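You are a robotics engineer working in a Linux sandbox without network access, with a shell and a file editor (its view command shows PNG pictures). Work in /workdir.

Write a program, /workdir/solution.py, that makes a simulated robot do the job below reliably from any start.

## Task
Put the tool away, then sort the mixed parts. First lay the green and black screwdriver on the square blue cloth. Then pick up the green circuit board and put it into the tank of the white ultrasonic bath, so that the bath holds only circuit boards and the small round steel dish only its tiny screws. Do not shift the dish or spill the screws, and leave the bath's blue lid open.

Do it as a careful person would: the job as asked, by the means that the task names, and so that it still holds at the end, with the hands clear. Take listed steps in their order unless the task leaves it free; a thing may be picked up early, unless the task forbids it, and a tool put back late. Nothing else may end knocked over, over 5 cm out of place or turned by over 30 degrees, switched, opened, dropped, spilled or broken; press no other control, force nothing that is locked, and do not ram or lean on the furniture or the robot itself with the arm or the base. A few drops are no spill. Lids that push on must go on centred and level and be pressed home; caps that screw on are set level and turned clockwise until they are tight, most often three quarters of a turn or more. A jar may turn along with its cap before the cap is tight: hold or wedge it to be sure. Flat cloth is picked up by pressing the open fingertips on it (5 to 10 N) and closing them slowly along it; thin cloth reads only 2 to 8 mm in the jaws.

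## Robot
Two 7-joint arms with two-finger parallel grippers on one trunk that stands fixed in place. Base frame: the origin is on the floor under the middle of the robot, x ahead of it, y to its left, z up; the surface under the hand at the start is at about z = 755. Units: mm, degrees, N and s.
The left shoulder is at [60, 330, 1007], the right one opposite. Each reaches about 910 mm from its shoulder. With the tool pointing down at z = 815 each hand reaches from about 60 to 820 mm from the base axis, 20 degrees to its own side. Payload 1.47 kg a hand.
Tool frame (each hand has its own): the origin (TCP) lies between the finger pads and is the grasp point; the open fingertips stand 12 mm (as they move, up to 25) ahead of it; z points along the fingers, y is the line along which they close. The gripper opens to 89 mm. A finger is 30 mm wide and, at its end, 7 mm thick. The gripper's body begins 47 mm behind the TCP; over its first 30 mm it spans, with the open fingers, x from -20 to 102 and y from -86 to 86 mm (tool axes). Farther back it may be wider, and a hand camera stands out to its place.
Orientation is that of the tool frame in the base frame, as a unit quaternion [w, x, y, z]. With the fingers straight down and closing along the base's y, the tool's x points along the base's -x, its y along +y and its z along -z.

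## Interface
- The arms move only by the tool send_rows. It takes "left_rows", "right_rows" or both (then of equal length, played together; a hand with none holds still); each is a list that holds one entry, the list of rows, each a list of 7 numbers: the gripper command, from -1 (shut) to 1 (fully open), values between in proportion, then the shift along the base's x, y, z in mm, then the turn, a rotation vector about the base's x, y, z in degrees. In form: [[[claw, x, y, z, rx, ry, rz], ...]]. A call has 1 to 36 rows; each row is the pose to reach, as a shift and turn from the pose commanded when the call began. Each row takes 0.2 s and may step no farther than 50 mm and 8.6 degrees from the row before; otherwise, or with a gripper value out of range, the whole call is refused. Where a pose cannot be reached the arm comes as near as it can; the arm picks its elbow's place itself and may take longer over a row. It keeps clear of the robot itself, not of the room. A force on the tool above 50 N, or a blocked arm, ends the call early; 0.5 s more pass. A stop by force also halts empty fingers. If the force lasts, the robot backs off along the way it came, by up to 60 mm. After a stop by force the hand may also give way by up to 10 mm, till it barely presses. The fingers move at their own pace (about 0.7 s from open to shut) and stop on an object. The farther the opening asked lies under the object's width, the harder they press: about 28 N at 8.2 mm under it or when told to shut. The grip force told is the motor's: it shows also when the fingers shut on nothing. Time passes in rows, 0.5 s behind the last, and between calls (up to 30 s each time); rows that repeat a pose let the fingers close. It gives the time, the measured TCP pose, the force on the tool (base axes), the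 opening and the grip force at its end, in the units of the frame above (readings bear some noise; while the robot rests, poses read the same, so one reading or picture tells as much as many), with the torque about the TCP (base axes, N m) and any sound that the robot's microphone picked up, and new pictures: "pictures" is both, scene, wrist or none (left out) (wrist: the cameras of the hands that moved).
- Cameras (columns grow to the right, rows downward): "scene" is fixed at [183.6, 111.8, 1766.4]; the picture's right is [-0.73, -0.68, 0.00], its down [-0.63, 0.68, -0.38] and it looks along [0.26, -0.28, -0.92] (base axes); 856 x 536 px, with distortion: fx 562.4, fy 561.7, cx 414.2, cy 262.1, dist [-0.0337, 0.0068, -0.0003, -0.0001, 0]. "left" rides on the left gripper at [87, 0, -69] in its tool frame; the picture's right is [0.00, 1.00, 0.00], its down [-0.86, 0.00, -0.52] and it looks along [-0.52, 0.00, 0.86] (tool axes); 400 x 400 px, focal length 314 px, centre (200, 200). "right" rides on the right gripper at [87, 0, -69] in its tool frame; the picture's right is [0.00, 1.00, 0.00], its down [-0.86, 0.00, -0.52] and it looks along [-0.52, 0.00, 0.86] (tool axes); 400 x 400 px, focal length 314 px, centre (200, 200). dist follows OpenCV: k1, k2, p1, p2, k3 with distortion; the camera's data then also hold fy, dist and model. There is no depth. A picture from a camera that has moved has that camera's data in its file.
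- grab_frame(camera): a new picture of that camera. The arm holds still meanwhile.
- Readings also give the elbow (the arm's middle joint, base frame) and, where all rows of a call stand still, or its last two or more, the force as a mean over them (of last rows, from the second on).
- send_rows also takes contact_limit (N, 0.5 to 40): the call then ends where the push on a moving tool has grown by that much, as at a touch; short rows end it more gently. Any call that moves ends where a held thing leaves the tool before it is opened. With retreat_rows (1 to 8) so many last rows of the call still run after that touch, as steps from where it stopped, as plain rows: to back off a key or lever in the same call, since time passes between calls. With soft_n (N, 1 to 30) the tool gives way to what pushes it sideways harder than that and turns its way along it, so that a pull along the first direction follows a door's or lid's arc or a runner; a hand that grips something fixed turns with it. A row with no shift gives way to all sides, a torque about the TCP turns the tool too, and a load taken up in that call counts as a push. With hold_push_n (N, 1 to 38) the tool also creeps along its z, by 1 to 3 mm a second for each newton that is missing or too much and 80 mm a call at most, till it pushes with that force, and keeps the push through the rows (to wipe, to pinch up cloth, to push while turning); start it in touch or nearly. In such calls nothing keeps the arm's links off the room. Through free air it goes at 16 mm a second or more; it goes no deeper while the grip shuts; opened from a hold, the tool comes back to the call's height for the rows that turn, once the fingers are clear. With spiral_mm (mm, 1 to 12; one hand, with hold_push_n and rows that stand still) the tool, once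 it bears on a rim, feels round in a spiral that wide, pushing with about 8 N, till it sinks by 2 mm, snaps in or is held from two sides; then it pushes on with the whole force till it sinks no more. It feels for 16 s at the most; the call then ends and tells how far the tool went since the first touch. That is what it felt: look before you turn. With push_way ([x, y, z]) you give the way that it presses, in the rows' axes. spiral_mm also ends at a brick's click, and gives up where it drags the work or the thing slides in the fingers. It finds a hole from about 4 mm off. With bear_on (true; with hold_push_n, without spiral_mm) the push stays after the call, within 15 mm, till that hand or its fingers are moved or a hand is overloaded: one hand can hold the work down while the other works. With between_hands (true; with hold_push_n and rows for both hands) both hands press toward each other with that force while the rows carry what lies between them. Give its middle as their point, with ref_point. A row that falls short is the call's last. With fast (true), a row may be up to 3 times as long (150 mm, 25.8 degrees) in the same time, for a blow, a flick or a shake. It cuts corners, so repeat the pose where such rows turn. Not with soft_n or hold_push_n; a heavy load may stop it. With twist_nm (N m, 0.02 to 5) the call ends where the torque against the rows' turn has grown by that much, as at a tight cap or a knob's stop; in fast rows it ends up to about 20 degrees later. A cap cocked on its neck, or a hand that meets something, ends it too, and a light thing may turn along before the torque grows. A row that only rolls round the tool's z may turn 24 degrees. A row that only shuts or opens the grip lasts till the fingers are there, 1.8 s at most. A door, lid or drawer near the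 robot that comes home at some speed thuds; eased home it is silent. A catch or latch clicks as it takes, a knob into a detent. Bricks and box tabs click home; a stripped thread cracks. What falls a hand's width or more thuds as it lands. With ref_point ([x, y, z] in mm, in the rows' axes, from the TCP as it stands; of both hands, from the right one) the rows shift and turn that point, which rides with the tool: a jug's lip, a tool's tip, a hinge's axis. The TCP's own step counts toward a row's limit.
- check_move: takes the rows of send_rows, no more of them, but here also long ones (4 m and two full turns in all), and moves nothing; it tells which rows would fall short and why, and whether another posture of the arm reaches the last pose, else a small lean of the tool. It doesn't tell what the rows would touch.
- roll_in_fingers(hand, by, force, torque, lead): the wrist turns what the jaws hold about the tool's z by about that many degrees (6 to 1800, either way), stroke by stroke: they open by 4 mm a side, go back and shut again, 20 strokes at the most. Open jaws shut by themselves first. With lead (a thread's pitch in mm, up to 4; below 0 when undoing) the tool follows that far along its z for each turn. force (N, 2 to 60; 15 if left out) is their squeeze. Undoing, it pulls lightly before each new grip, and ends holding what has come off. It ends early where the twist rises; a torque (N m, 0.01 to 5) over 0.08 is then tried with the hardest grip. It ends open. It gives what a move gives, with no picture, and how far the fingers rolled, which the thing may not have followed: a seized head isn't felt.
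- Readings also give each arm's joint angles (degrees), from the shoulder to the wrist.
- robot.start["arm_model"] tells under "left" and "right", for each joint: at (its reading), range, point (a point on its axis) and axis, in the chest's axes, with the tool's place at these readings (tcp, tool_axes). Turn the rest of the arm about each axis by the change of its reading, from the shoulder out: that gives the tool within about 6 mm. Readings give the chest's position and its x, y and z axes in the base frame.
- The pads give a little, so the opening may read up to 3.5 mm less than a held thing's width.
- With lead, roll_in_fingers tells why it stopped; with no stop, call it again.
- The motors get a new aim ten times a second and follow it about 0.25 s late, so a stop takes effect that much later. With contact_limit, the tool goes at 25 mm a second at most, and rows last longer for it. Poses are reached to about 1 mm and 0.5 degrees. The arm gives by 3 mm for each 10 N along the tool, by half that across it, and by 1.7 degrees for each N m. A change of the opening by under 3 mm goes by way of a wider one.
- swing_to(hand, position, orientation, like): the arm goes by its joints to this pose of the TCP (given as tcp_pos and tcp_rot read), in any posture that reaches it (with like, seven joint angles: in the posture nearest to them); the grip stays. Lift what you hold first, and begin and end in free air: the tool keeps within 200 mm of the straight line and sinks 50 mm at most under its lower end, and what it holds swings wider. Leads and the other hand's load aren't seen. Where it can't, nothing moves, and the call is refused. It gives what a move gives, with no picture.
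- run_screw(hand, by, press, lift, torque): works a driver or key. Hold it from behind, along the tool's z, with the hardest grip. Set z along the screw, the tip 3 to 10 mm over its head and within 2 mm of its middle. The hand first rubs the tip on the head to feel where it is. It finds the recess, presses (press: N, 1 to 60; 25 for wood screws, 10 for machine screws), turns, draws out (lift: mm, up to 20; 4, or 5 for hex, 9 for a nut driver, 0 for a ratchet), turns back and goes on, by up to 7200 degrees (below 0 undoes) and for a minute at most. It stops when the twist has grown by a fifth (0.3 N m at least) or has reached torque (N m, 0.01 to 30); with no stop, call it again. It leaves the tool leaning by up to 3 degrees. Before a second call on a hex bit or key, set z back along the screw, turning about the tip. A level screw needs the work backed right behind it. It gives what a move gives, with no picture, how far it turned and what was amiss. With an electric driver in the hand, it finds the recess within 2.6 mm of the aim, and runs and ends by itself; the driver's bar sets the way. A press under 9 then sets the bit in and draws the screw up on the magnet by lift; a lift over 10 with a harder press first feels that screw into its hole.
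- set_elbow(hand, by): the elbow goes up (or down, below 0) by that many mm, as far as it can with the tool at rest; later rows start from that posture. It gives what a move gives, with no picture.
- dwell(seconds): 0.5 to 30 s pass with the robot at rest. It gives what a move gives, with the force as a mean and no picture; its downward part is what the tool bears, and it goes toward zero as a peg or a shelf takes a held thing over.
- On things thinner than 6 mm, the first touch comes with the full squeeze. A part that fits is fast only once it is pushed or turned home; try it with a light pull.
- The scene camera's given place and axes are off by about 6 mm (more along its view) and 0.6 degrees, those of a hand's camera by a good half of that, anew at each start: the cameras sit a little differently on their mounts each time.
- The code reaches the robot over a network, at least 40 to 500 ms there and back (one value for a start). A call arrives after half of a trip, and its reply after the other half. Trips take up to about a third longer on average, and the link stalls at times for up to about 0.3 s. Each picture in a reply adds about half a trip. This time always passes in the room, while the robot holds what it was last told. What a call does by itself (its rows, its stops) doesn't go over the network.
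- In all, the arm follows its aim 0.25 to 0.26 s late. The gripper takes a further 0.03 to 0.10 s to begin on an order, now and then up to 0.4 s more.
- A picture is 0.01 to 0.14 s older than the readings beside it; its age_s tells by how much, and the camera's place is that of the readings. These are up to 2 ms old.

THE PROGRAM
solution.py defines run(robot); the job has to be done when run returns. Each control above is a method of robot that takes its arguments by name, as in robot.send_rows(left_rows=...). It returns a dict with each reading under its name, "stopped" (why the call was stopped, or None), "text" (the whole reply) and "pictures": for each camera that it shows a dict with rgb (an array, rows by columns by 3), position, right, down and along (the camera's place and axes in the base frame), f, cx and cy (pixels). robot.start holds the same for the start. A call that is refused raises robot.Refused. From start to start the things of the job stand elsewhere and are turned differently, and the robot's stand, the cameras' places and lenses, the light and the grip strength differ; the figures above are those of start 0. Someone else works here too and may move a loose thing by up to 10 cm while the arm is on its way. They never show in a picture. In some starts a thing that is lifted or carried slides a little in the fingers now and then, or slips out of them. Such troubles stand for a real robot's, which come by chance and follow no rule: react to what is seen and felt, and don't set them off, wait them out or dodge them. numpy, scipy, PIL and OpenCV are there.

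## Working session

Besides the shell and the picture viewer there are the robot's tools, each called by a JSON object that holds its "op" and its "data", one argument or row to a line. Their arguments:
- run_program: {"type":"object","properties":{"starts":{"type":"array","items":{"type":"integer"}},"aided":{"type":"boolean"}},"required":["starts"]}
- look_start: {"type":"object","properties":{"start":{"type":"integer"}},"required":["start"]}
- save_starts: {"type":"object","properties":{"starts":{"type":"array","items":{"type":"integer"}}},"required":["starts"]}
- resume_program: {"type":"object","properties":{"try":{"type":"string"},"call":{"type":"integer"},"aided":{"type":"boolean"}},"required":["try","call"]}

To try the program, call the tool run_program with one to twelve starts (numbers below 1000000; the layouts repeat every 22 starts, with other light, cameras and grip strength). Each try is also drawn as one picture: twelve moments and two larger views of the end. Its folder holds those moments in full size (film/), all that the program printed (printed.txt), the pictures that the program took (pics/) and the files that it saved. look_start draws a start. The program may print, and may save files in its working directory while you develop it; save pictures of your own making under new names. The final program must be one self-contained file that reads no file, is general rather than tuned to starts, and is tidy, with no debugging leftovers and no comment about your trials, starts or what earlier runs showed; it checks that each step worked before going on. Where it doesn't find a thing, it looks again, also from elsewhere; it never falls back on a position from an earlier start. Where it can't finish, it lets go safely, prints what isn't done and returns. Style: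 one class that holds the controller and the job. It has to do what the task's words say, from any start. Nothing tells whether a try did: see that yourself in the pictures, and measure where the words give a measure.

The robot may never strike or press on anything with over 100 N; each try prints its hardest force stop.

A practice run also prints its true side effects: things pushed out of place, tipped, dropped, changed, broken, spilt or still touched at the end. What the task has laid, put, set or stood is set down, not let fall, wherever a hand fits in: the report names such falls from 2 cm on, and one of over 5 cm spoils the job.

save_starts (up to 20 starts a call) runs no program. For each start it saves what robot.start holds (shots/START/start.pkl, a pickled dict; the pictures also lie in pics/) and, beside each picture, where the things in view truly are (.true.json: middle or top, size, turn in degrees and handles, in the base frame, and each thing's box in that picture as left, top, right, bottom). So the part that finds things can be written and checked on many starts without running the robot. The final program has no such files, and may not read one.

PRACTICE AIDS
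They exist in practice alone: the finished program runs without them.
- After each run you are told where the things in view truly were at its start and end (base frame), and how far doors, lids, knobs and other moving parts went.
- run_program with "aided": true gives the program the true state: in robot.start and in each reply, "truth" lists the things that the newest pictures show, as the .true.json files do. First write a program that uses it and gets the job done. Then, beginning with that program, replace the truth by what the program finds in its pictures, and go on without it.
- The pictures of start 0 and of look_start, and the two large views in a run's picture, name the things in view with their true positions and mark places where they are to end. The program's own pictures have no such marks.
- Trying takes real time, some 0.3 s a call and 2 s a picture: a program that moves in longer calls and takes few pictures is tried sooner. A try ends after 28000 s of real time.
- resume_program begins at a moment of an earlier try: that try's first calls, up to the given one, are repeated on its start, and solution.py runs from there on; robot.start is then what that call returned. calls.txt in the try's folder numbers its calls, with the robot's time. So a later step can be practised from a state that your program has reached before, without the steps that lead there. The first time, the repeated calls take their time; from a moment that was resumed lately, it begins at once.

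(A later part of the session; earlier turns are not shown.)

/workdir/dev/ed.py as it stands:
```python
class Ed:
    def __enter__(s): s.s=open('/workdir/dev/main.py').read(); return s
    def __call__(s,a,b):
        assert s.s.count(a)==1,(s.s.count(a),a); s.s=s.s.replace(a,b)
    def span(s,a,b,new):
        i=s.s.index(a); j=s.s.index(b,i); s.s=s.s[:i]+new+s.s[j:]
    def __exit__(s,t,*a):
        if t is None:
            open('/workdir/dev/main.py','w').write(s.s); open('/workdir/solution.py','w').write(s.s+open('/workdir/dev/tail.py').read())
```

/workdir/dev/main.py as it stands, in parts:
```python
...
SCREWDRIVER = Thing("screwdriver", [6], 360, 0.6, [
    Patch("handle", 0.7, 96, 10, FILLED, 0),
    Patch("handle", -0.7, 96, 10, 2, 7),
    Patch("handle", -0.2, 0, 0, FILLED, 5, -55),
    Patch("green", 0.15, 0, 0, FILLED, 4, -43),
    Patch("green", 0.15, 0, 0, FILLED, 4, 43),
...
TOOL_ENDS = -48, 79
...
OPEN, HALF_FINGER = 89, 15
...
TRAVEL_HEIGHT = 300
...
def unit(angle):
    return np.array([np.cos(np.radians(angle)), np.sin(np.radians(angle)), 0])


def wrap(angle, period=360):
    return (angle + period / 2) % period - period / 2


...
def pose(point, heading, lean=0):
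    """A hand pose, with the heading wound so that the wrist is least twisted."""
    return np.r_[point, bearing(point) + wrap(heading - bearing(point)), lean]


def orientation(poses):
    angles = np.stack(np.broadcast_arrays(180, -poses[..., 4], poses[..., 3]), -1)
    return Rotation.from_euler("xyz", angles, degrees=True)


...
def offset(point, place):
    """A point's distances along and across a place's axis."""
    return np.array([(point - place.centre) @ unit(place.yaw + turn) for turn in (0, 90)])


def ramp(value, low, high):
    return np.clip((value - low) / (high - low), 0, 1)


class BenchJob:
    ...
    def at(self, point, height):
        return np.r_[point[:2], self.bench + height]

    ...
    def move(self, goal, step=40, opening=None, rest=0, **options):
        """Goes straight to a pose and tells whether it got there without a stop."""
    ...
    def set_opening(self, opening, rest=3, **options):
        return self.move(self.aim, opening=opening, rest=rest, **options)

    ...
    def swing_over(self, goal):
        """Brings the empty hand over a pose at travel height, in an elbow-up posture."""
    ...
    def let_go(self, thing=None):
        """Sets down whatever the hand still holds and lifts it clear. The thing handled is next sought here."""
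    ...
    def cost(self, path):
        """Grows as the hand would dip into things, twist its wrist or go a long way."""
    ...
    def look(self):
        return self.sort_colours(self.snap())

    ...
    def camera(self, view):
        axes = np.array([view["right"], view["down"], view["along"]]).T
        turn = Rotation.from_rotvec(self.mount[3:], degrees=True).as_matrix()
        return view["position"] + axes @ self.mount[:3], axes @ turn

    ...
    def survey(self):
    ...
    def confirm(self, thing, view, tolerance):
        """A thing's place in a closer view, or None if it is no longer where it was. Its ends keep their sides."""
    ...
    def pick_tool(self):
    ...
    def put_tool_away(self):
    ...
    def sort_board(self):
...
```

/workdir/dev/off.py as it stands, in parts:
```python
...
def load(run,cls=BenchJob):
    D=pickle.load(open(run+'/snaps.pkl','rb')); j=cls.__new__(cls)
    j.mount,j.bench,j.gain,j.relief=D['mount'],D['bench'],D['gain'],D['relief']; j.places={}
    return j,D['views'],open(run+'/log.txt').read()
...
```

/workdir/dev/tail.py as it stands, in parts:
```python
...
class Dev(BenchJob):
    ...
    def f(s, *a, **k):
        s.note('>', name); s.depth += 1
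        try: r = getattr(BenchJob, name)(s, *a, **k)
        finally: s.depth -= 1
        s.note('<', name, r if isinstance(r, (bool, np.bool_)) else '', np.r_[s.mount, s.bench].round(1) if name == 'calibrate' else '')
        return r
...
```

View /workdir/runs/027_start50/film.png

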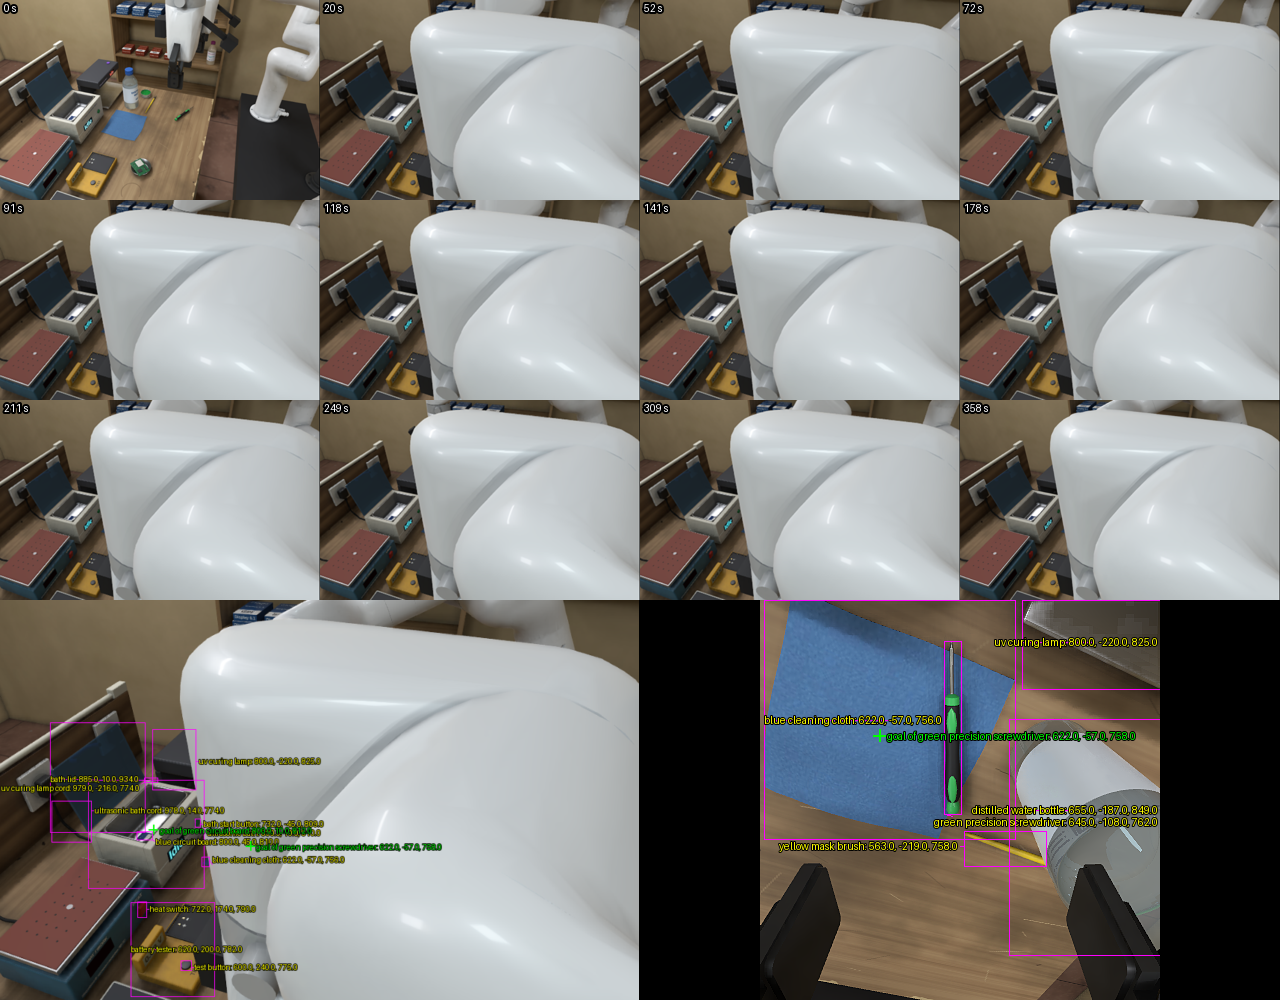

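```bash
cd /workdir; grep -v snap runs/027_start50/log.txt | awk '/> pick_tool/{f=1} f' | grep -v 'move \[[^]]* 105[0-9] .* ok' | grep -v -E 'tool_is_on|let_go|match cloth' | sed -E 's/ +/ /g; s/q \[[^]]*\]//; s/err \[[^]]*\]//' | cut -c1-130 | head -48
```

```text
 58.1 > pick_tool
 63.9 move [ 408 -186 905 64 0] ok   w 88.8 F [0.2, 1.1, -0.5] 
 63.9 match screwdriver 1 [ 408.5 -187. 761. ] 243 6 0.98
 66.2 move [ 408 -187 825 63 0] ok   w 88.8 F [-0.6, 0.6, -0.2] 
 66.2 match screwdriver 1 [ 408. -187.5 761. ] 243 6 0.94
 68.4 move [ 408 -188 793 63 0] ok   w 35.7 F [0.0, -0.3, -0.4] 
 68.4 match screwdriver 1 [ 408. -187.5 761. ] 243 6 0.85
 71.7 move [ 408 -188 768 63 0] NO   w 35.7 F [-0.1, 0.7, 0.0] ose now lies on the row's line, as far along as the tool got 
 72.7 move [ 408 -188 781 63 0] ok   w 35.7 F [0.8, -0.4, 0.6] 
 72.7 match screwdriver 1 [ 408. -187.5 761. ] 243 6 0.86
 75.1 move [ 408 -188 781 63 0] ok   w 11.8 F [0.4, 0.2, 0.6] 
 76.5 move [ 408 -188 811 63 0] ok   w 11.8 F [0.5, 1.1, 0.3] 
 76.5 < pick_tool False 
 99.3 match screwdriver 3 [274.3 -66. 761. ] 196 6 0.25
 127.3 match screwdriver 7 [ 632. -115. 761.] 22 6 0.86
 136.9 match screwdriver 3 [ 632. -114.5 761. ] 22 6 0.94
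 136.9 > pick_tool
 143.0 move [ 632 -114 905 22 0] NO   w 79.6 F [-0.2, 3.0, 22.9] 
 143.0 match screwdriver 1 [ 629. -114. 761.] 22 6 1.07
 143.0 < pick_tool False 
 146.0 move [ 637 -111 1055 22 2] NO   w 88.5 F [-0.2, -0.4, 0.2] 
 165.4 match screwdriver 3 [ 631.6 -114.7 761. ] 22 6 0.91
 165.4 > pick_tool
 171.5 move [ 632 -115 905 22 0] NO   w 79.4 F [0.4, 4.0, 21.4] 
 171.5 match screwdriver 1 [ 629.6 -114.7 761. ] 22 6 1.06
 171.5 < pick_tool False 
 173.8 move [ 636 -110 1055 22 1] NO   w 88.3 F [-0.1, -0.1, 0.8] 
 192.8 match screwdriver 3 [ 631.3 -114.7 761. ] 22 6 0.95
 192.8 > pick_tool
 198.9 move [ 631 -115 905 22 0] NO   w 79.6 F [-0.1, 3.8, 22.6] 
 198.9 match screwdriver 1 [ 628.8 -115.2 761. ] 22 6 1.05
 198.9 < pick_tool False 
 201.1 move [ 634 -110 1055 22 1] NO   w 88.3 F [-0.4, 0.6, 0.5] 
 217.8 match screwdriver 3 [ 631.9 -114.7 761. ] 22 6 0.92
 217.8 > pick_tool
 224.1 move [ 632 -115 905 22 0] NO   w 88.9 F [-1.7, 1.5, 10.9] 
 224.1 match screwdriver 1 [ 629.4 -115.2 761. ] 22 6 1.06
 224.1 < pick_tool False 
 227.0 move [ 632 -113 1055 22 1] NO   w 88.4 F [0.0, -0.2, -0.9] 
 246.2 match screwdriver 3 [ 631.5 -114.6 761. ] 22 6 0.93
 246.2 > pick_tool
 252.3 move [ 632 -115 905 22 0] NO   w 88.9 F [-1.1, 2.3, 10.9] 
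 252.3 match screwdriver 1 [ 629. -115.6 761. ] 22 6 1.06
 252.3 < pick_tool False 
 254.6 move [ 633 -112 1055 22 1] NO   w 88.3 F [-0.5, 0.5, -0.3] 
 272.2 match screwdriver 3 [ 631.6 -114.6 761. ] 22 6 0.91
 272.2 > pick_tool
 279.1 move [ 632 -115 905 22 0] NO   w 89.1 F [-1.6, 1.9, 12.0] 
```

```bash
cd /workdir; python3 - <<'EOF'
import json,glob,numpy as np,sys
sys.path.insert(0,'dev')
from main import *
L={}
for g in glob.glob('shots/*/**/*.true.json',recursive=True):
    s=int(g.split('/')[1])%22; t=json.load(open(g)); t=t.get('things',t) if isinstance(t,dict) else t
    for x in t: L.setdefault(s,{})[x['name']]=x
rel=[]
for s,T in sorted(L.items()):
    if 'green precision screwdriver' in T:
        b=np.array(T['distilled water bottle']['centre'][:2]) if 'distilled water bottle' in T else None
        if b is not None: rel.append(np.array(T['green precision screwdriver']['centre'][:2])-b)
rel=np.array(rel); print(len(rel),sorted(np.linalg.norm(rel,axis=1).round())[:8])
body=np.array([*itertools.product([-20,0,20],np.linspace(-86,86,9),[-30,-60]),*itertools.product([50,80,102],[-45,0,45],[-47]),*itertools.product([-60],[-40,0,40],[-78,-118]),*itertools.product([-50,0,50],[-50,0,50],[-170])],float)
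def clear(c,h,lean,shift):
    p=np.r_[c+shift*unit(h)[:2],25,h,lean]; P=p[:3]+orientation(p).apply(body); P=P[P[:,2]<195]
    return np.linalg.norm(P[:,:2],axis=1).min()-35
rng=np.random.default_rng(0); out=[]
for _ in range(4000):
    c=rel[rng.integers(len(rel))]+rng.uniform(30,100)*unit(rng.uniform(0,360))[:2]; y=rng.uniform(0,360)
    if np.linalg.norm(c)>190: out.append((99,99,99)); continue
    out.append((max(clear(c,y+t,0,0) for t in (0,180)),max(clear(c,y+t,0,s) for t in (0,180) for s in (-30,0,30)),max(clear(c,y+t,l,s) for t in (0,180) for s in (-30,0,30) for l in (0,25))))
out=np.array(out); print((out<3).mean(0),(out<15).mean(0))
EOF
```

```text
21 [np.float64(160.0), np.float64(192.0), np.float64(208.0), np.float64(209.0), np.float64(213.0), np.float64(226.0), np.float64(227.0), np.float64(230.0)]
[0.00925 0.00325 0.00175] [0.01675 0.00675 0.00475]
```

```bash
cd /workdir/dev; cat > e5.py <<'EOF'
from ed import Ed
with Ed() as rep:
    rep('return self.reading["right_finger_force"] > 1 and self.reading["right_width"] > 3', 'return self.reading["right_width"] > self.opening + 1')
    rep('self.opening = self.opening if opening is None else opening', 'self.opening = self.opening if opening is None else min(opening, OPEN)')
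    rep('''step=3)
            self.set_opening(self.reading["right_width"] + 6)
''', '''step=3)
        self.set_opening(self.reading["right_width"] + 6)
''')
    rep('''    def touch_down(self, depth''', '''    def approach(self, goal, opening=None):
        """Goes slowly to a pose among the things, stopping at any touch."""
        return self.move(goal, 30, opening, rest=2, contact_limit=6)

    def touch_down(self, depth''')
    rep.span('    def pick_tool(self):', '        if not self.touch_down(25, 3)', '''    def pick_tool(self):
        """Grips the handle at its middle, or toward an end where the hand has no room there."""
        def grip(turn, along, height=25):
            return pose(self.at(tool.centre + along * unit(tool.yaw), height), tool.yaw + turn)

        tool = self.places[SCREWDRIVER.name]
        choice = min(itertools.product((0, 180), (0, -30, 30)), key=lambda it: self.cost([grip(*it)]) + 2 * abs(it[1]))
        if not self.swing_over(grip(*choice)):
            return False
        for height in (150, 70, 38):
            arrived = self.approach(self.unwound(grip(*choice, height)), opening=36)
            tool = self.confirm(SCREWDRIVER, self.look(), 10)
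            if not (arrived and tool):
                return False
''')
    rep('self.approach(self.unwound(grip(*choice, height)), opening=36)', 'self.approach(grip(*choice, height), opening=36)')
    rep('''        return self.move(goal, 30, opening, rest=2, contact_limit=6)''', '''        heading = self.aim[3] + wrap(goal[3] - self.aim[3])
        return self.move(np.r_[goal[:3], heading, goal[4]], 30, opening, rest=2, contact_limit=6)''')
    rep('middle = np.mean(TOOL_ENDS) * unit(tool.yaw) @ unit(self.aim[3])', 'middle = (tool.centre + np.mean(TOOL_ENDS) * unit(tool.yaw) - self.aim[:3]) @ unit(self.aim[3])')
    rep('self.move(grip + [0, 0, 35, 0, 0], 30, opening=78, rest=2)', 'self.approach(grip + [0, 0, 35, 0, 0], opening=78)')
    rep('self.move(grip + [0, 0, 25, 0, 0], 30, rest=2, contact_limit=6)', 'self.approach(grip + [0, 0, 25, 0, 0])')
    rep('''            self.sort_board()
            undone.pop(0)
''', '''            self.sort_board()
            undone = ["the screwdriver on the cloth"]
            self.put_tool_away()
''')
EOF
python3 e5.py; cat > force.py <<'EOF'


# ---- dev: grip toward an end of the handle ----
_cost = Dev.cost
def _biased(s, path):
    tool = s.places['screwdriver']; want = 30 if int(s.robot.start['right_tcp_pos'][0]) % 2 else -30
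    extra = 0 if len(path) > 1 or path[0][4] else 10 * abs(offset(path[0][:3], tool)[0] - want)
    return _cost(s, path) + extra
Dev.cost = _biased
EOF
cat main.py tail.py force.py > ../solution.py; python3 -m py_compile ../solution.py; python3 - <<'EOF'
import pickle,glob
print([(f.split('/')[3],int(pickle.load(open(f,'rb'))['right_tcp_pos'][0])%2) for f in sorted(glob.glob('/workdir/shots/*/start.pkl'))])
EOF
```

```text
[('0', 1), ('1', 0), ('10', 1), ('11', 1), ('12', 1), ('13', 1), ('14', 1), ('15', 0), ('16', 0), ('17', 1), ('18', 1), ('19', 0), ('2', 1), ('20', 0), ('21', 1), ('22', 1), ('23', 1), ('24', 1), ('25', 0), ('26', 1), ('27', 1), ('28', 0), ('29', 0), ('3', 1), ('30', 0), ('31', 1), ('32', 1), ('33', 0), ('34', 0), ('35', 0), ('36', 1), ('37', 0), ('38', 0), ('39', 1), ('4', 0), ('5', 0), ('6', 0), ('7', 1), ('8', 1), ('9', 0)]
```

{"op": "run_program", "data": {
  "starts": [50,47,62,65],
  "aided": true
}}

```text
start 50: the program ran to its end; ended at 485 s after 324 calls; force stops 0; side effects: none; picture: runs/028_start50/film.png
truly, at the start (base frame, mm): green precision screwdriver middle [400.0, -200.0, 761.0], turned -116.0 degrees; blue cleaning cloth middle [622.0, -57.0, 756.0]; green circuit board middle [482.0, 135.0, 772.0], turned 141.0 degrees; ultrasonic bath middle [800.0, 10.0, 810.0], turned -90.0 degrees; blue bottle cap middle [645.0, -185.0, 938.0], turned -90.0 degrees; distilled water bottle middle [645.0, -185.0, 849.0], turned -90.0 degrees; yellow mask brush middle [563.0, -219.0, 758.0], turned -92.0 degrees; steel screw dish middle [480.0, 130.0, 763.0], turned 90.0 degrees; solder mask tin middle [610.0, -280.0, 764.0], turned -90.0 degrees
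truly, at the end (base frame, mm): green precision screwdriver middle [624.0, -58.0, 762.0], turned -46.0 degrees; blue cleaning cloth middle [623.0, -57.0, 756.0]; green circuit board middle [803.0, 10.0, 813.0], turned 92.0 degrees; ultrasonic bath middle [800.0, 10.0, 810.0], turned -90.0 degrees; blue bottle cap middle [645.0, -185.0, 938.0], turned -90.0 degrees; distilled water bottle middle [645.0, -185.0, 849.0], turned -90.0 degrees; bath start button middle [732.0, -45.0, 809.0], slid to -0.0 (shut 0.0, open 2.0); yellow mask brush middle [563.0, -219.0, 758.0], turned -92.0 degrees; uv curing lamp middle [800.0, -220.0, 825.0], turned -90.0 degrees; bath lid middle [885.0, 10.0, 934.0], turned to 105.0 degrees (shut 0.0, open 105.0); solder mask tin middle [610.0, -280.0, 764.0], turned -90.0 degrees; blue circuit board middle [800.0, 45.0, 810.0], turned 90.0 degrees; steel screw dish middle [480.0, 130.0, 763.0], turned 90.0 degrees; heat switch middle [722.0, 174.0, 790.0], turned to -12.0 degrees (shut -12.0, open 12.0); battery tester middle [620.0, 200.0, 782.0], turned -90.0 degrees; press lid middle [639.0, 515.0, 790.0], turned to -4.0 degrees (shut 0.0, open 110.0)
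truly, parts that move: press lid turns from 0 (shut) to 110 (open) degrees: -4 at the start, -4 to -4 on the way, -4 at the end; uv start button slides from 0 (shut) to 2 (open) mm: -0 at the start, -0 to -0 on the way, -0 at the end; bath start button slides from 0 (shut) to 2 (open) mm: -0 at the start, -0 to -0 on the way, -0 at the end; bath lid turns from 0 (shut) to 105 (open) degrees: 105 at the start, 105 to 105 on the way, 105 at the end; heat switch turns from -12 (shut) to 12 (open) degrees: -12 at the start, -12 to -12 on the way, -12 at the end; test button slides from 0 (shut) to 2 (open) mm: -0 at the start, -0 to -0 on the way, -0 at the end; top bench pedestal drawer slides from 0 (shut) to 455 (open) mm: 0 at the start, 0 to 0 on the way, 0 at the end
Done: the screwdriver lies on the cloth and the green board in the bath.

start 47: the program ran to its end; ended at 337 s after 189 calls; force stops 0; side effects: none; picture: runs/028_start47/film.png
truly, at the start (base frame, mm): green precision screwdriver middle [408.0, -345.0, 761.0], turned 98.0 degrees; blue cleaning cloth middle [622.0, -157.0, 756.0]; green circuit board middle [482.0, 35.0, 772.0], turned 141.0 degrees; ultrasonic bath middle [800.0, -90.0, 810.0], turned -90.0 degrees; blue bottle cap middle [645.0, -285.0, 938.0], turned -90.0 degrees; steel screw dish middle [480.0, 30.0, 763.0], turned 90.0 degrees; distilled water bottle middle [645.0, -285.0, 849.0], turned -90.0 degrees; yellow mask brush middle [563.0, -319.0, 758.0], turned -92.0 degrees; test button middle [600.0, 140.0, 775.0], slid to -0.0 (shut 0.0, open 2.0); battery tester middle [620.0, 100.0, 782.0], turned -90.0 degrees; solder mask tin middle [610.0, -380.0, 764.0], turned -90.0 degrees
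truly, at the end (base frame, mm): green precision screwdriver middle [615.0, -155.0, 762.0], turned 135.0 degrees; blue cleaning cloth middle [620.0, -158.0, 756.0]; green circuit board middle [804.0, -92.0, 812.0], turned 90.0 degrees; ultrasonic bath middle [800.0, -90.0, 810.0], turned -90.0 degrees; blue bottle cap middle [645.0, -285.0, 938.0], turned -90.0 degrees; distilled water bottle middle [645.0, -285.0, 849.0], turned -90.0 degrees; bath start button middle [732.0, -145.0, 809.0], slid to -0.0 (shut 0.0, open 2.0); uv start button middle [800.0, -390.0, 895.0], slid to -0.0 (shut 0.0, open 2.0); uv curing lamp middle [800.0, -320.0, 825.0], turned -90.0 degrees; yellow mask brush middle [563.0, -319.0, 758.0], turned -92.0 degrees; solder mask tin middle [610.0, -380.0, 764.0], turned -90.0 degrees; bath lid middle [885.0, -90.0, 934.0], turned to 105.0 degrees (shut 0.0, open 105.0); blue circuit board middle [800.0, -55.0, 810.0], turned 90.0 degrees; steel screw dish middle [480.0, 30.0, 763.0], turned 90.0 degrees; heat switch middle [722.0, 74.0, 790.0], turned to -12.0 degrees (shut -12.0, open 12.0); press lid middle [639.0, 415.0, 790.0], turned to -4.0 degrees (shut 0.0, open 110.0)
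truly, parts that move: test button slides from 0 (shut) to 2 (open) mm: -0 at the start, -0 to -0 on the way, -0 at the end; press lid turns from 0 (shut) to 110 (open) degrees: -4 at the start, -4 to -4 on the way, -4 at the end; bath start button slides from 0 (shut) to 2 (open) mm: -0 at the start, -0 to -0 on the way, -0 at the end; uv start button slides from 0 (shut) to 2 (open) mm: -0 at the start, -0 to -0 on the way, -0 at the end; bath lid turns from 0 (shut) to 105 (open) degrees: 105 at the start, 105 to 105 on the way, 105 at the end; heat switch turns from -12 (shut) to 12 (open) degrees: -12 at the start, -12 to -12 on the way, -12 at the end; top bench pedestal drawer slides from 0 (shut) to 455 (open) mm: 0 at the start, 0 to 0 on the way, 0 at the end
Done: the screwdriver lies on the cloth and the green board in the bath.

start 62: the program ran to its end; ended at 287 s after 189 calls; force stops 0; side effects: none; picture: runs/028_start62/film.png
truly, at the start (base frame, mm): green precision screwdriver middle [330.0, 63.0, 761.0], turned -50.0 degrees; blue cleaning cloth middle [572.0, -107.0, 756.0]; green circuit board middle [432.0, 85.0, 772.0], turned 141.0 degrees; ultrasonic bath middle [750.0, -40.0, 810.0], turned -90.0 degrees; blue bottle cap middle [595.0, -235.0, 938.0], turned -90.0 degrees; distilled water bottle middle [595.0, -235.0, 849.0], turned -90.0 degrees; steel screw dish middle [430.0, 80.0, 763.0], turned 90.0 degrees; yellow mask brush middle [513.0, -269.0, 758.0], turned -92.0 degrees; test button middle [550.0, 190.0, 775.0], slid to -0.0 (shut 0.0, open 2.0); battery tester middle [570.0, 150.0, 782.0], turned -90.0 degrees; solder mask tin middle [560.0, -330.0, 764.0], turned -90.0 degrees; bath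 start button middle [682.0, -95.0, 809.0], slid to -0.0 (shut 0.0, open 2.0); wireless charging pad middle [580.0, 300.0, 770.0], turned -90.0 degrees
truly, at the end (base frame, mm): green precision screwdriver middle [569.0, -108.0, 762.0], turned -46.0 degrees; blue cleaning cloth middle [572.0, -107.0, 756.0]; green circuit board middle [748.0, -39.0, 813.0], turned 93.0 degrees; ultrasonic bath middle [750.0, -40.0, 810.0], turned -90.0 degrees; blue bottle cap middle [595.0, -235.0, 938.0], turned -90.0 degrees; distilled water bottle middle [595.0, -235.0, 849.0], turned -90.0 degrees; bath start button middle [682.0, -95.0, 809.0], slid to -0.0 (shut 0.0, open 2.0); uv start button middle [750.0, -340.0, 895.0], slid to -0.0 (shut 0.0, open 2.0); bath lid middle [835.0, -40.0, 934.0], turned to 105.0 degrees (shut 0.0, open 105.0); uv curing lamp middle [750.0, -270.0, 825.0], turned -90.0 degrees; yellow mask brush middle [513.0, -269.0, 758.0], turned -92.0 degrees; blue circuit board middle [750.0, -5.0, 810.0], turned 90.0 degrees; solder mask tin middle [560.0, -330.0, 764.0], turned -90.0 degrees; heat switch middle [672.0, 124.0, 790.0], turned to -12.0 degrees (shut -12.0, open 12.0); steel screw dish middle [430.0, 80.0, 763.0], turned 90.0 degrees; press lid middle [589.0, 465.0, 790.0], turned to -4.0 degrees (shut 0.0, open 110.0)
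truly, parts that move: test button slides from 0 (shut) to 2 (open) mm: -0 at the start, -0 to -0 on the way, -0 at the end; bath start button slides from 0 (shut) to 2 (open) mm: -0 at the start, -0 to -0 on the way, -0 at the end; press lid turns from 0 (shut) to 110 (open) degrees: -4 at the start, -4 to -4 on the way, -4 at the end; uv start button slides from 0 (shut) to 2 (open) mm: -0 at the start, -0 to -0 on the way, -0 at the end; bath lid turns from 0 (shut) to 105 (open) degrees: 105 at the start, 105 to 105 on the way, 105 at the end; heat switch turns from -12 (shut) to 12 (open) degrees: -12 at the start, -12 to -12 on the way, -12 at the end; top bench pedestal drawer slides from 0 (shut) to 455 (open) mm: 0 at the start, 0 to 0 on the way, 0 at the end
Done: the screwdriver lies on the cloth and the green board in the bath.

start 65: the program ran to its end; ended at 297 s after 186 calls; force stops 0; side effects: none; picture: runs/028_start65/film.png
truly, at the start (base frame, mm): green precision screwdriver middle [378.0, -351.0, 761.0], turned -160.0 degrees; blue cleaning cloth middle [572.0, -157.0, 756.0]; green circuit board middle [432.0, 35.0, 772.0], turned 141.0 degrees; ultrasonic bath middle [750.0, -90.0, 810.0], turned -90.0 degrees; blue bottle cap middle [595.0, -285.0, 938.0], turned -90.0 degrees; steel screw dish middle [430.0, 30.0, 763.0], turned 90.0 degrees; test button middle [550.0, 140.0, 775.0], slid to -0.0 (shut 0.0, open 2.0); distilled water bottle middle [595.0, -285.0, 849.0], turned -90.0 degrees
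truly, at the end (base frame, mm): green precision screwdriver middle [569.0, -154.0, 762.0], turned -46.0 degrees; blue cleaning cloth middle [572.0, -157.0, 756.0]; green circuit board middle [750.0, -89.0, 813.0], turned 91.0 degrees; ultrasonic bath middle [750.0, -90.0, 810.0], turned -90.0 degrees; blue bottle cap middle [595.0, -285.0, 938.0], turned -90.0 degrees; distilled water bottle middle [595.0, -285.0, 849.0], turned -90.0 degrees; bath start button middle [682.0, -145.0, 809.0], slid to -0.0 (shut 0.0, open 2.0); bath lid middle [835.0, -90.0, 934.0], turned to 105.0 degrees (shut 0.0, open 105.0); uv curing lamp middle [750.0, -320.0, 825.0], turned -90.0 degrees; yellow mask brush middle [513.0, -319.0, 758.0], turned -92.0 degrees; blue circuit board middle [750.0, -55.0, 810.0], turned 90.0 degrees; solder mask tin middle [560.0, -380.0, 764.0], turned -90.0 degrees; heat switch middle [672.0, 74.0, 790.0], turned to -12.0 degrees (shut -12.0, open 12.0); steel screw dish middle [430.0, 30.0, 763.0], turned 90.0 degrees; press lid middle [590.0, 415.0, 790.0], turned to -4.0 degrees (shut 0.0, open 110.0); battery tester middle [570.0, 100.0, 782.0], turned -90.0 degrees
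truly, parts that move: test button slides from 0 (shut) to 2 (open) mm: -0 at the start, -0 to -0 on the way, -0 at the end; press lid turns from 0 (shut) to 110 (open) degrees: -4 at the start, -4 to -4 on the way, -4 at the end; bath start button slides from 0 (shut) to 2 (open) mm: -0 at the start, -0 to -0 on the way, -0 at the end; uv start button slides from 0 (shut) to 2 (open) mm: -0 at the start, -0 to -0 on the way, -0 at the end; bath lid turns from 0 (shut) to 105 (open) degrees: 105 at the start, 105 to 105 on the way, 105 at the end; heat switch turns from -12 (shut) to 12 (open) degrees: -12 at the start, -12 to -12 on the way, -12 at the end; top bench pedestal drawer slides from 0 (shut) to 455 (open) mm: 0 at the start, 0 to 0 on the way, 0 at the end
Done: the screwdriver lies on the cloth and the green board in the bath.
```

```bash
cd /workdir; python3 dev/sumlog.py 028 | cut -c1-250; for s in 50 47 62 65; do awk '/> pick_tool/{f=1} /< lay_tool/{print; f=0} f' runs/028_start$s/log.txt | grep -E 'match screw|< |w 1[0-3]\.|w 0\.' | sed -E 's/ +/ /g; s/q \[[^]]*\]//; s/err \[[^]]*\]//; s/F \[.*//; s/match screwdriver/m/; s/^ ?[0-9.]+ //' | tr '\n' ';' | cut -c1-900; echo; echo; done; python3 dev/dl.py 028
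```

```text
028_start47 P+ L+ B+ D- B+ T+837 | tank ['0.37'] bath [0.58, 0.52] 
028_start50 P-(422,-161,826,63,0)w35.9 P-(352,-72,781,67,0)w35.9 P-(351,-73,781,67,0)w36.1 P+ L-(472,-50,811,100,0)w0.0 P+ L+ B+ D- B+ T+837 | tank ['0.43'] bath [0.5, 0.52] 
028_start62 P+ L+ B+ D- B+ T+836 | tank ['0.49'] bath [0.52, 0.53] 
028_start65 P+ L+ B+ D- B+ T+838 | tank ['0.5'] bath [0.59, 0.57] 
m 1 [ 408. -187.5 761.7] 243 6 0.98;m 1 [ 388. -173.5 761.7] 140 6 0.02;< pick_tool False ;< let_go ;m 3 [339.1 -99.3 761.7] 248 6 0.94;m 3 [339.1 -99.8 761.7] 248 6 0.92;< tool_is_on_cloth False ;m 1 [ 339.6 -100.8 761.7] 247 6 0.94;m 1 [ 339.6 -100.3 761.7] 247 6 0.92;m 1 [339.6 -99.8 761.7] 247 6 0.91;m 1 [ 336.6 -105.8 761.7] 67 6 0.9;< pick_tool False ;< let_go ;m 3 [339.2 -99.9 761.7] 248 6 0.9;< tool_is_on_cloth False ;m 1 [ 339.7 -100.4 761.7] 247 6 0.96;m 1 [339.7 -99.9 761.7] 247 6 0.99;m 1 [339.7 -99.4 761.7] 247 6 0.89;m 1 [ 336.7 -105.9 761.7] 67 6 0.9;< pick_tool False ;< let_go ;m 3 [ 339.2 -100.1 761.7] 248 6 0.89;< tool_is_on_cloth False ;m 1 [ 339.2 -100.6 761.7] 247 6 0.97;m 1 [ 339.2 -100.6 761.7] 247 6 0.93;m 1 [ 339.2 -100.1 761.7] 247 6 0.92;m 1 [340.2 -98.6 761.7] 247 6 0.89;move [351 -73 781 67 0] ok   w 11.9 ;move [351 -73 811 67 0] ok   w 11.9 ;< pick_tool True


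m 1 [ 410.5 -363.5 761.7] 98 6 1.03;m 1 [ 411. -365. 761.7] 98 6 1.02;m 1 [ 411. -365.5 761.7] 458 6 0.98;m 1 [ 411.5 -366.5 761.7] 458 6 0.95;move [ 407 -335 781 98 0] ok   w 12.0 ;move [ 407 -335 811 98 0] ok   w 12.0 ;< pick_tool True ;move [ 509 -241 811 116 0] ok   w 12.0 ;move [ 611 -146 811 134 0] ok   w 12.0 ;< carry True ;move [ 611 -146 766 134 0] NO   w 12.0 ;< lay_tool True ;


m 1 [319.5 75. 762.1] 310 6 1.02;m 1 [320. 75. 762.1] 310 6 1.03;m 1 [320. 75. 762.1] 310 6 1.0;m 1 [320.5 74.5 762.1] 310 6 1.0;move [339 52 781 130 0] ok   w 12.0 ;move [339 52 811 130 0] ok   w 12.0 ;< pick_tool True ;move [459 -32 811 132 0] ok   w 12.0 ;move [ 579 -117 811 134 0] ok   w 12.0 ;< carry True ;move [ 579 -117 766 134 0] NO   w 12.0 ;< lay_tool True ;


m 1 [ 392. -345. 764.1] 200 6 0.96;m 1 [ 391.5 -345. 764.1] 200 6 0.92;m 1 [ 391.5 -345. 764.1] 200 6 0.9;m 1 [ 391. -345.5 764.1] 200 6 0.96;move [ 364 -356 781 20 0] ok   w 12.0 ;move [ 364 -356 811 20 0] ok   w 12.0 ;< pick_tool True ;move [ 312 -181 811 77 0] ok   w 12.0 ;move [ 580 -166 811 134 0] ok   w 12.0 ;< carry True ;move [ 580 -166 766 134 0] NO   w 12.0 ;< lay_tool True ;


== 028_start47
    dish  
== 028_start50
    dish  
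== 028_start62
    dish  
== 028_start65
    dish  
```

```bash
cd /workdir/dev; python3 - <<'EOF'
from ed import Ed
with Ed() as rep:
    rep('self.confirm(SCREWDRIVER, self.look(), 6)', 'self.confirm(SCREWDRIVER, self.look(), 10)')
EOF
awk '/# The screwdriver/{f=1} f' main.py | awk '/def pick_tool/,/def board_is_in_tank/'; awk '/# The job/{f=1} f' main.py; awk 'length>120{print FILENAME": "NR": "length}' main.py; python3 -m pyflakes main.py 2>&1 | head
```

```text
    def pick_tool(self):
        """Grips the handle at its middle, or toward an end where the hand has no room there."""
        def grip(turn, along, height=25):
            return pose(self.at(tool.centre + along * unit(tool.yaw), height), tool.yaw + turn)

        tool = self.places[SCREWDRIVER.name]
        choice = min(itertools.product((0, 180), (0, -30, 30)), key=lambda it: self.cost([grip(*it)]) + 2 * abs(it[1]))
        if not self.swing_over(grip(*choice)):
            return False
        for height in (150, 70, 38):
            arrived = self.approach(grip(*choice, height), opening=36)
            tool = self.confirm(SCREWDRIVER, self.look(), 10)
            if not (arrived and tool):
                return False
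        if not self.touch_down(25, 3) or self.aim[2] > self.bench + fingertip(self.opening) + 6:
            return False
        self.felt_levels.append(self.aim[2] - fingertip(self.opening))
        self.shift(1.5 * UP, rest=1)
        if not self.confirm(SCREWDRIVER, self.look(), 10):
            return False
        self.set_opening(0, rest=1)
        return 7 < self.reading["right_width"] < 17 and self.shift(30 * UP, 10) and self.holding()

    def lay_tool(self):
        """Lays the held screwdriver along a diagonal of the cloth."""
        tool, cloth = self.places[SCREWDRIVER.name], self.places[CLOTH.name]
        middle = (tool.centre + np.mean(TOOL_ENDS) * unit(tool.yaw) - self.aim[:3]) @ unit(self.aim[3])
        goals = [pose(np.r_[cloth.centre[:2], self.aim[2]] - middle * unit(heading), heading)
                 for heading in cloth.yaw + np.arange(45, 360, 90)]
        if not (self.carry(goals) and self.touch_down(45, 4) and self.holding()):
            return False
        self.shift(0.5 * UP, opening=18, rest=4)
        return self.shift(50 * UP, 10)

    # The board

    def board_is_in_tank(self):
    # The job

    def put_tool_away(self):
        for _ in range(ATTEMPTS):
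            if self.tool_is_on_cloth():
                return
            if self.pick_tool():
                self.lay_tool()
            self.let_go(SCREWDRIVER)
        raise RuntimeError("the screwdriver could not be laid down")

    def sort_board(self):
        if self.felt_levels:
            self.calibrate(min(self.felt_levels), 0.1)
        self.find(BATH)
        for _ in range(ATTEMPTS):
            if self.board_is_in_tank():
                return
            if distance(self.find(DISH).centre, self.places[BOARD.name].centre) > DISH_RADIUS:
                if self.pinch_loose_board():
                    self.lay_board_on_rim()
            elif self.grip_board_on_rim():
                if distance(self.aim, self.places[BOARD.name].centre) > 15:
                    self.draw_board_out()
                else:
                    self.lay_board_in_tank()
            self.let_go(BOARD)
        raise RuntimeError("the board could not be laid in the tank")

    def run(self):
        undone = ["the screwdriver on the cloth", "the green board in the bath"]
        try:
            self.survey()
            self.put_tool_away()
            undone.pop(0)
            self.sort_board()
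            undone = ["the screwdriver on the cloth"]
            self.put_tool_away()
            print("Done: the screwdriver lies on the cloth and the green board in the bath.")
        except (RuntimeError, self.robot.Refused) as trouble:
            self.let_go()
            print(f"Not done: {' and '.join(undone)} ({trouble}).")


def run(robot):
    BenchJob(robot).run()
main.py: 272: 121
main.py: 428: 122
main.py: 581: 121
main.py: 595: 125
python3.13: No module named pyflakes
```

```bash
cd /workdir/dev; sed -n '272p;428p' main.py; cat > e6.py <<'EOF'
from ed import Ed
with Ed() as rep:
    rep.span('    def pick_tool(self):', '            tool = self.confirm(SCREWDRIVER, self.look(), 10)', '''    def handle_grip(self, tool, turn, along, height=25):
        return pose(self.at(tool.centre + along * unit(tool.yaw), height), tool.yaw + turn)

    def pick_tool(self):
        """Grips the handle at its middle, or toward an end where the hand has no room there."""
        tool = self.places[SCREWDRIVER.name]
        turn, along = min(itertools.product((0, 180), (0, -30, 30)),
                          key=lambda way: self.cost([self.handle_grip(tool, *way)]) + 2 * abs(way[1]))
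        if not self.swing_over(self.handle_grip(tool, turn, along)):
            return False
        for height in (150, 70, 38):
            arrived = self.approach(self.handle_grip(tool, turn, along, height), opening=36)
''')
    rep('''        middle = (tool.centre + np.mean(TOOL_ENDS) * unit(tool.yaw) - self.aim[:3]) @ unit(self.aim[3])
''','''        middle = (tool.centre + np.mean(TOOL_ENDS) * unit(tool.yaw) - self.aim[:3]) @ unit(self.aim[3])
''')
    rep('''            if self.swing_over(pose([x, y, 0] - camera + sight * (TRAVEL_HEIGHT + camera[2]) / sight[2], heading, lean)):
''','''            station = [x, y, 0] - camera + sight * (TRAVEL_HEIGHT + camera[2]) / sight[2]
            if self.swing_over(pose(station, heading, lean)):
''')
    rep('''                area = ramp(patch.outer - outside, -cell / 2, cell / 2) - ramp(patch.inner - outside, -cell / 2, cell / 2)
''','''                area = ramp((patch.outer - outside) / cell, -0.5, 0.5) - ramp((patch.inner - outside) / cell, -0.5, 0.5)
''')
    rep('''"""Takes a board that has fallen on the bench lightly with the fingers' corners; a firm grip would squeeze it out."""''',
        '''"""Takes a fallen board with the fingers' corners, lightly, since a firm grip would squeeze it out."""''')
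    rep('''        undone = ["the screwdriver on the cloth", "the green board in the bath"]
        try:
            self.survey()
            self.put_tool_away()
            undone.pop(0)
            self.sort_board()
            undone = ["the screwdriver on the cloth"]
            self.put_tool_away()
''','''        """Does the two steps in order, then makes sure that the first still holds."""
        tool_step, board_step = "the screwdriver on the cloth", "the green board in the bath"
        undone = f"{tool_step} and {board_step}"
        try:
            self.survey()
            self.put_tool_away()
            undone = board_step
            self.sort_board()
            undone = tool_step
            self.put_tool_away()
''')
    rep('''        except (RuntimeError, self.robot.Refused) as trouble:
            self.let_go()
            print(f"Not done: {' and '.join(undone)} ({trouble}).")
''','''        except (RuntimeError, self.robot.Refused) as trouble:
            print(f"Not done: {undone} ({trouble}).")
            self.let_go()
''')
EOF
python3 e6.py; awk 'length>120{print NR": "$0}' main.py
```

```text
            if self.swing_over(pose([x, y, 0] - camera + sight * (TRAVEL_HEIGHT + camera[2]) / sight[2], heading, lean)):
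                area = ramp(patch.outer - outside, -cell / 2, cell / 2) - ramp(patch.inner - outside, -cell / 2, cell / 2)
583:             return pose(self.at(bath.centre + ahead * unit(heading) + aside * unit(heading + 90), height), heading, lean)
```

```bash
cd /workdir/dev; python3 - <<'EOF'
from ed import Ed
with Ed() as rep:
    rep('''            return pose(self.at(bath.centre + ahead * unit(heading) + aside * unit(heading + 90), height), heading, lean)
''','''            point = bath.centre + ahead * unit(heading) + aside * unit(heading + 90)
            return pose(self.at(point, height), heading, lean)
''')
EOF
cp main.py main_v2.py; cp main.py ../solution.py; cd ..; python3 -m py_compile solution.py; wc -l solution.py
```

```text
676 solution.py
```

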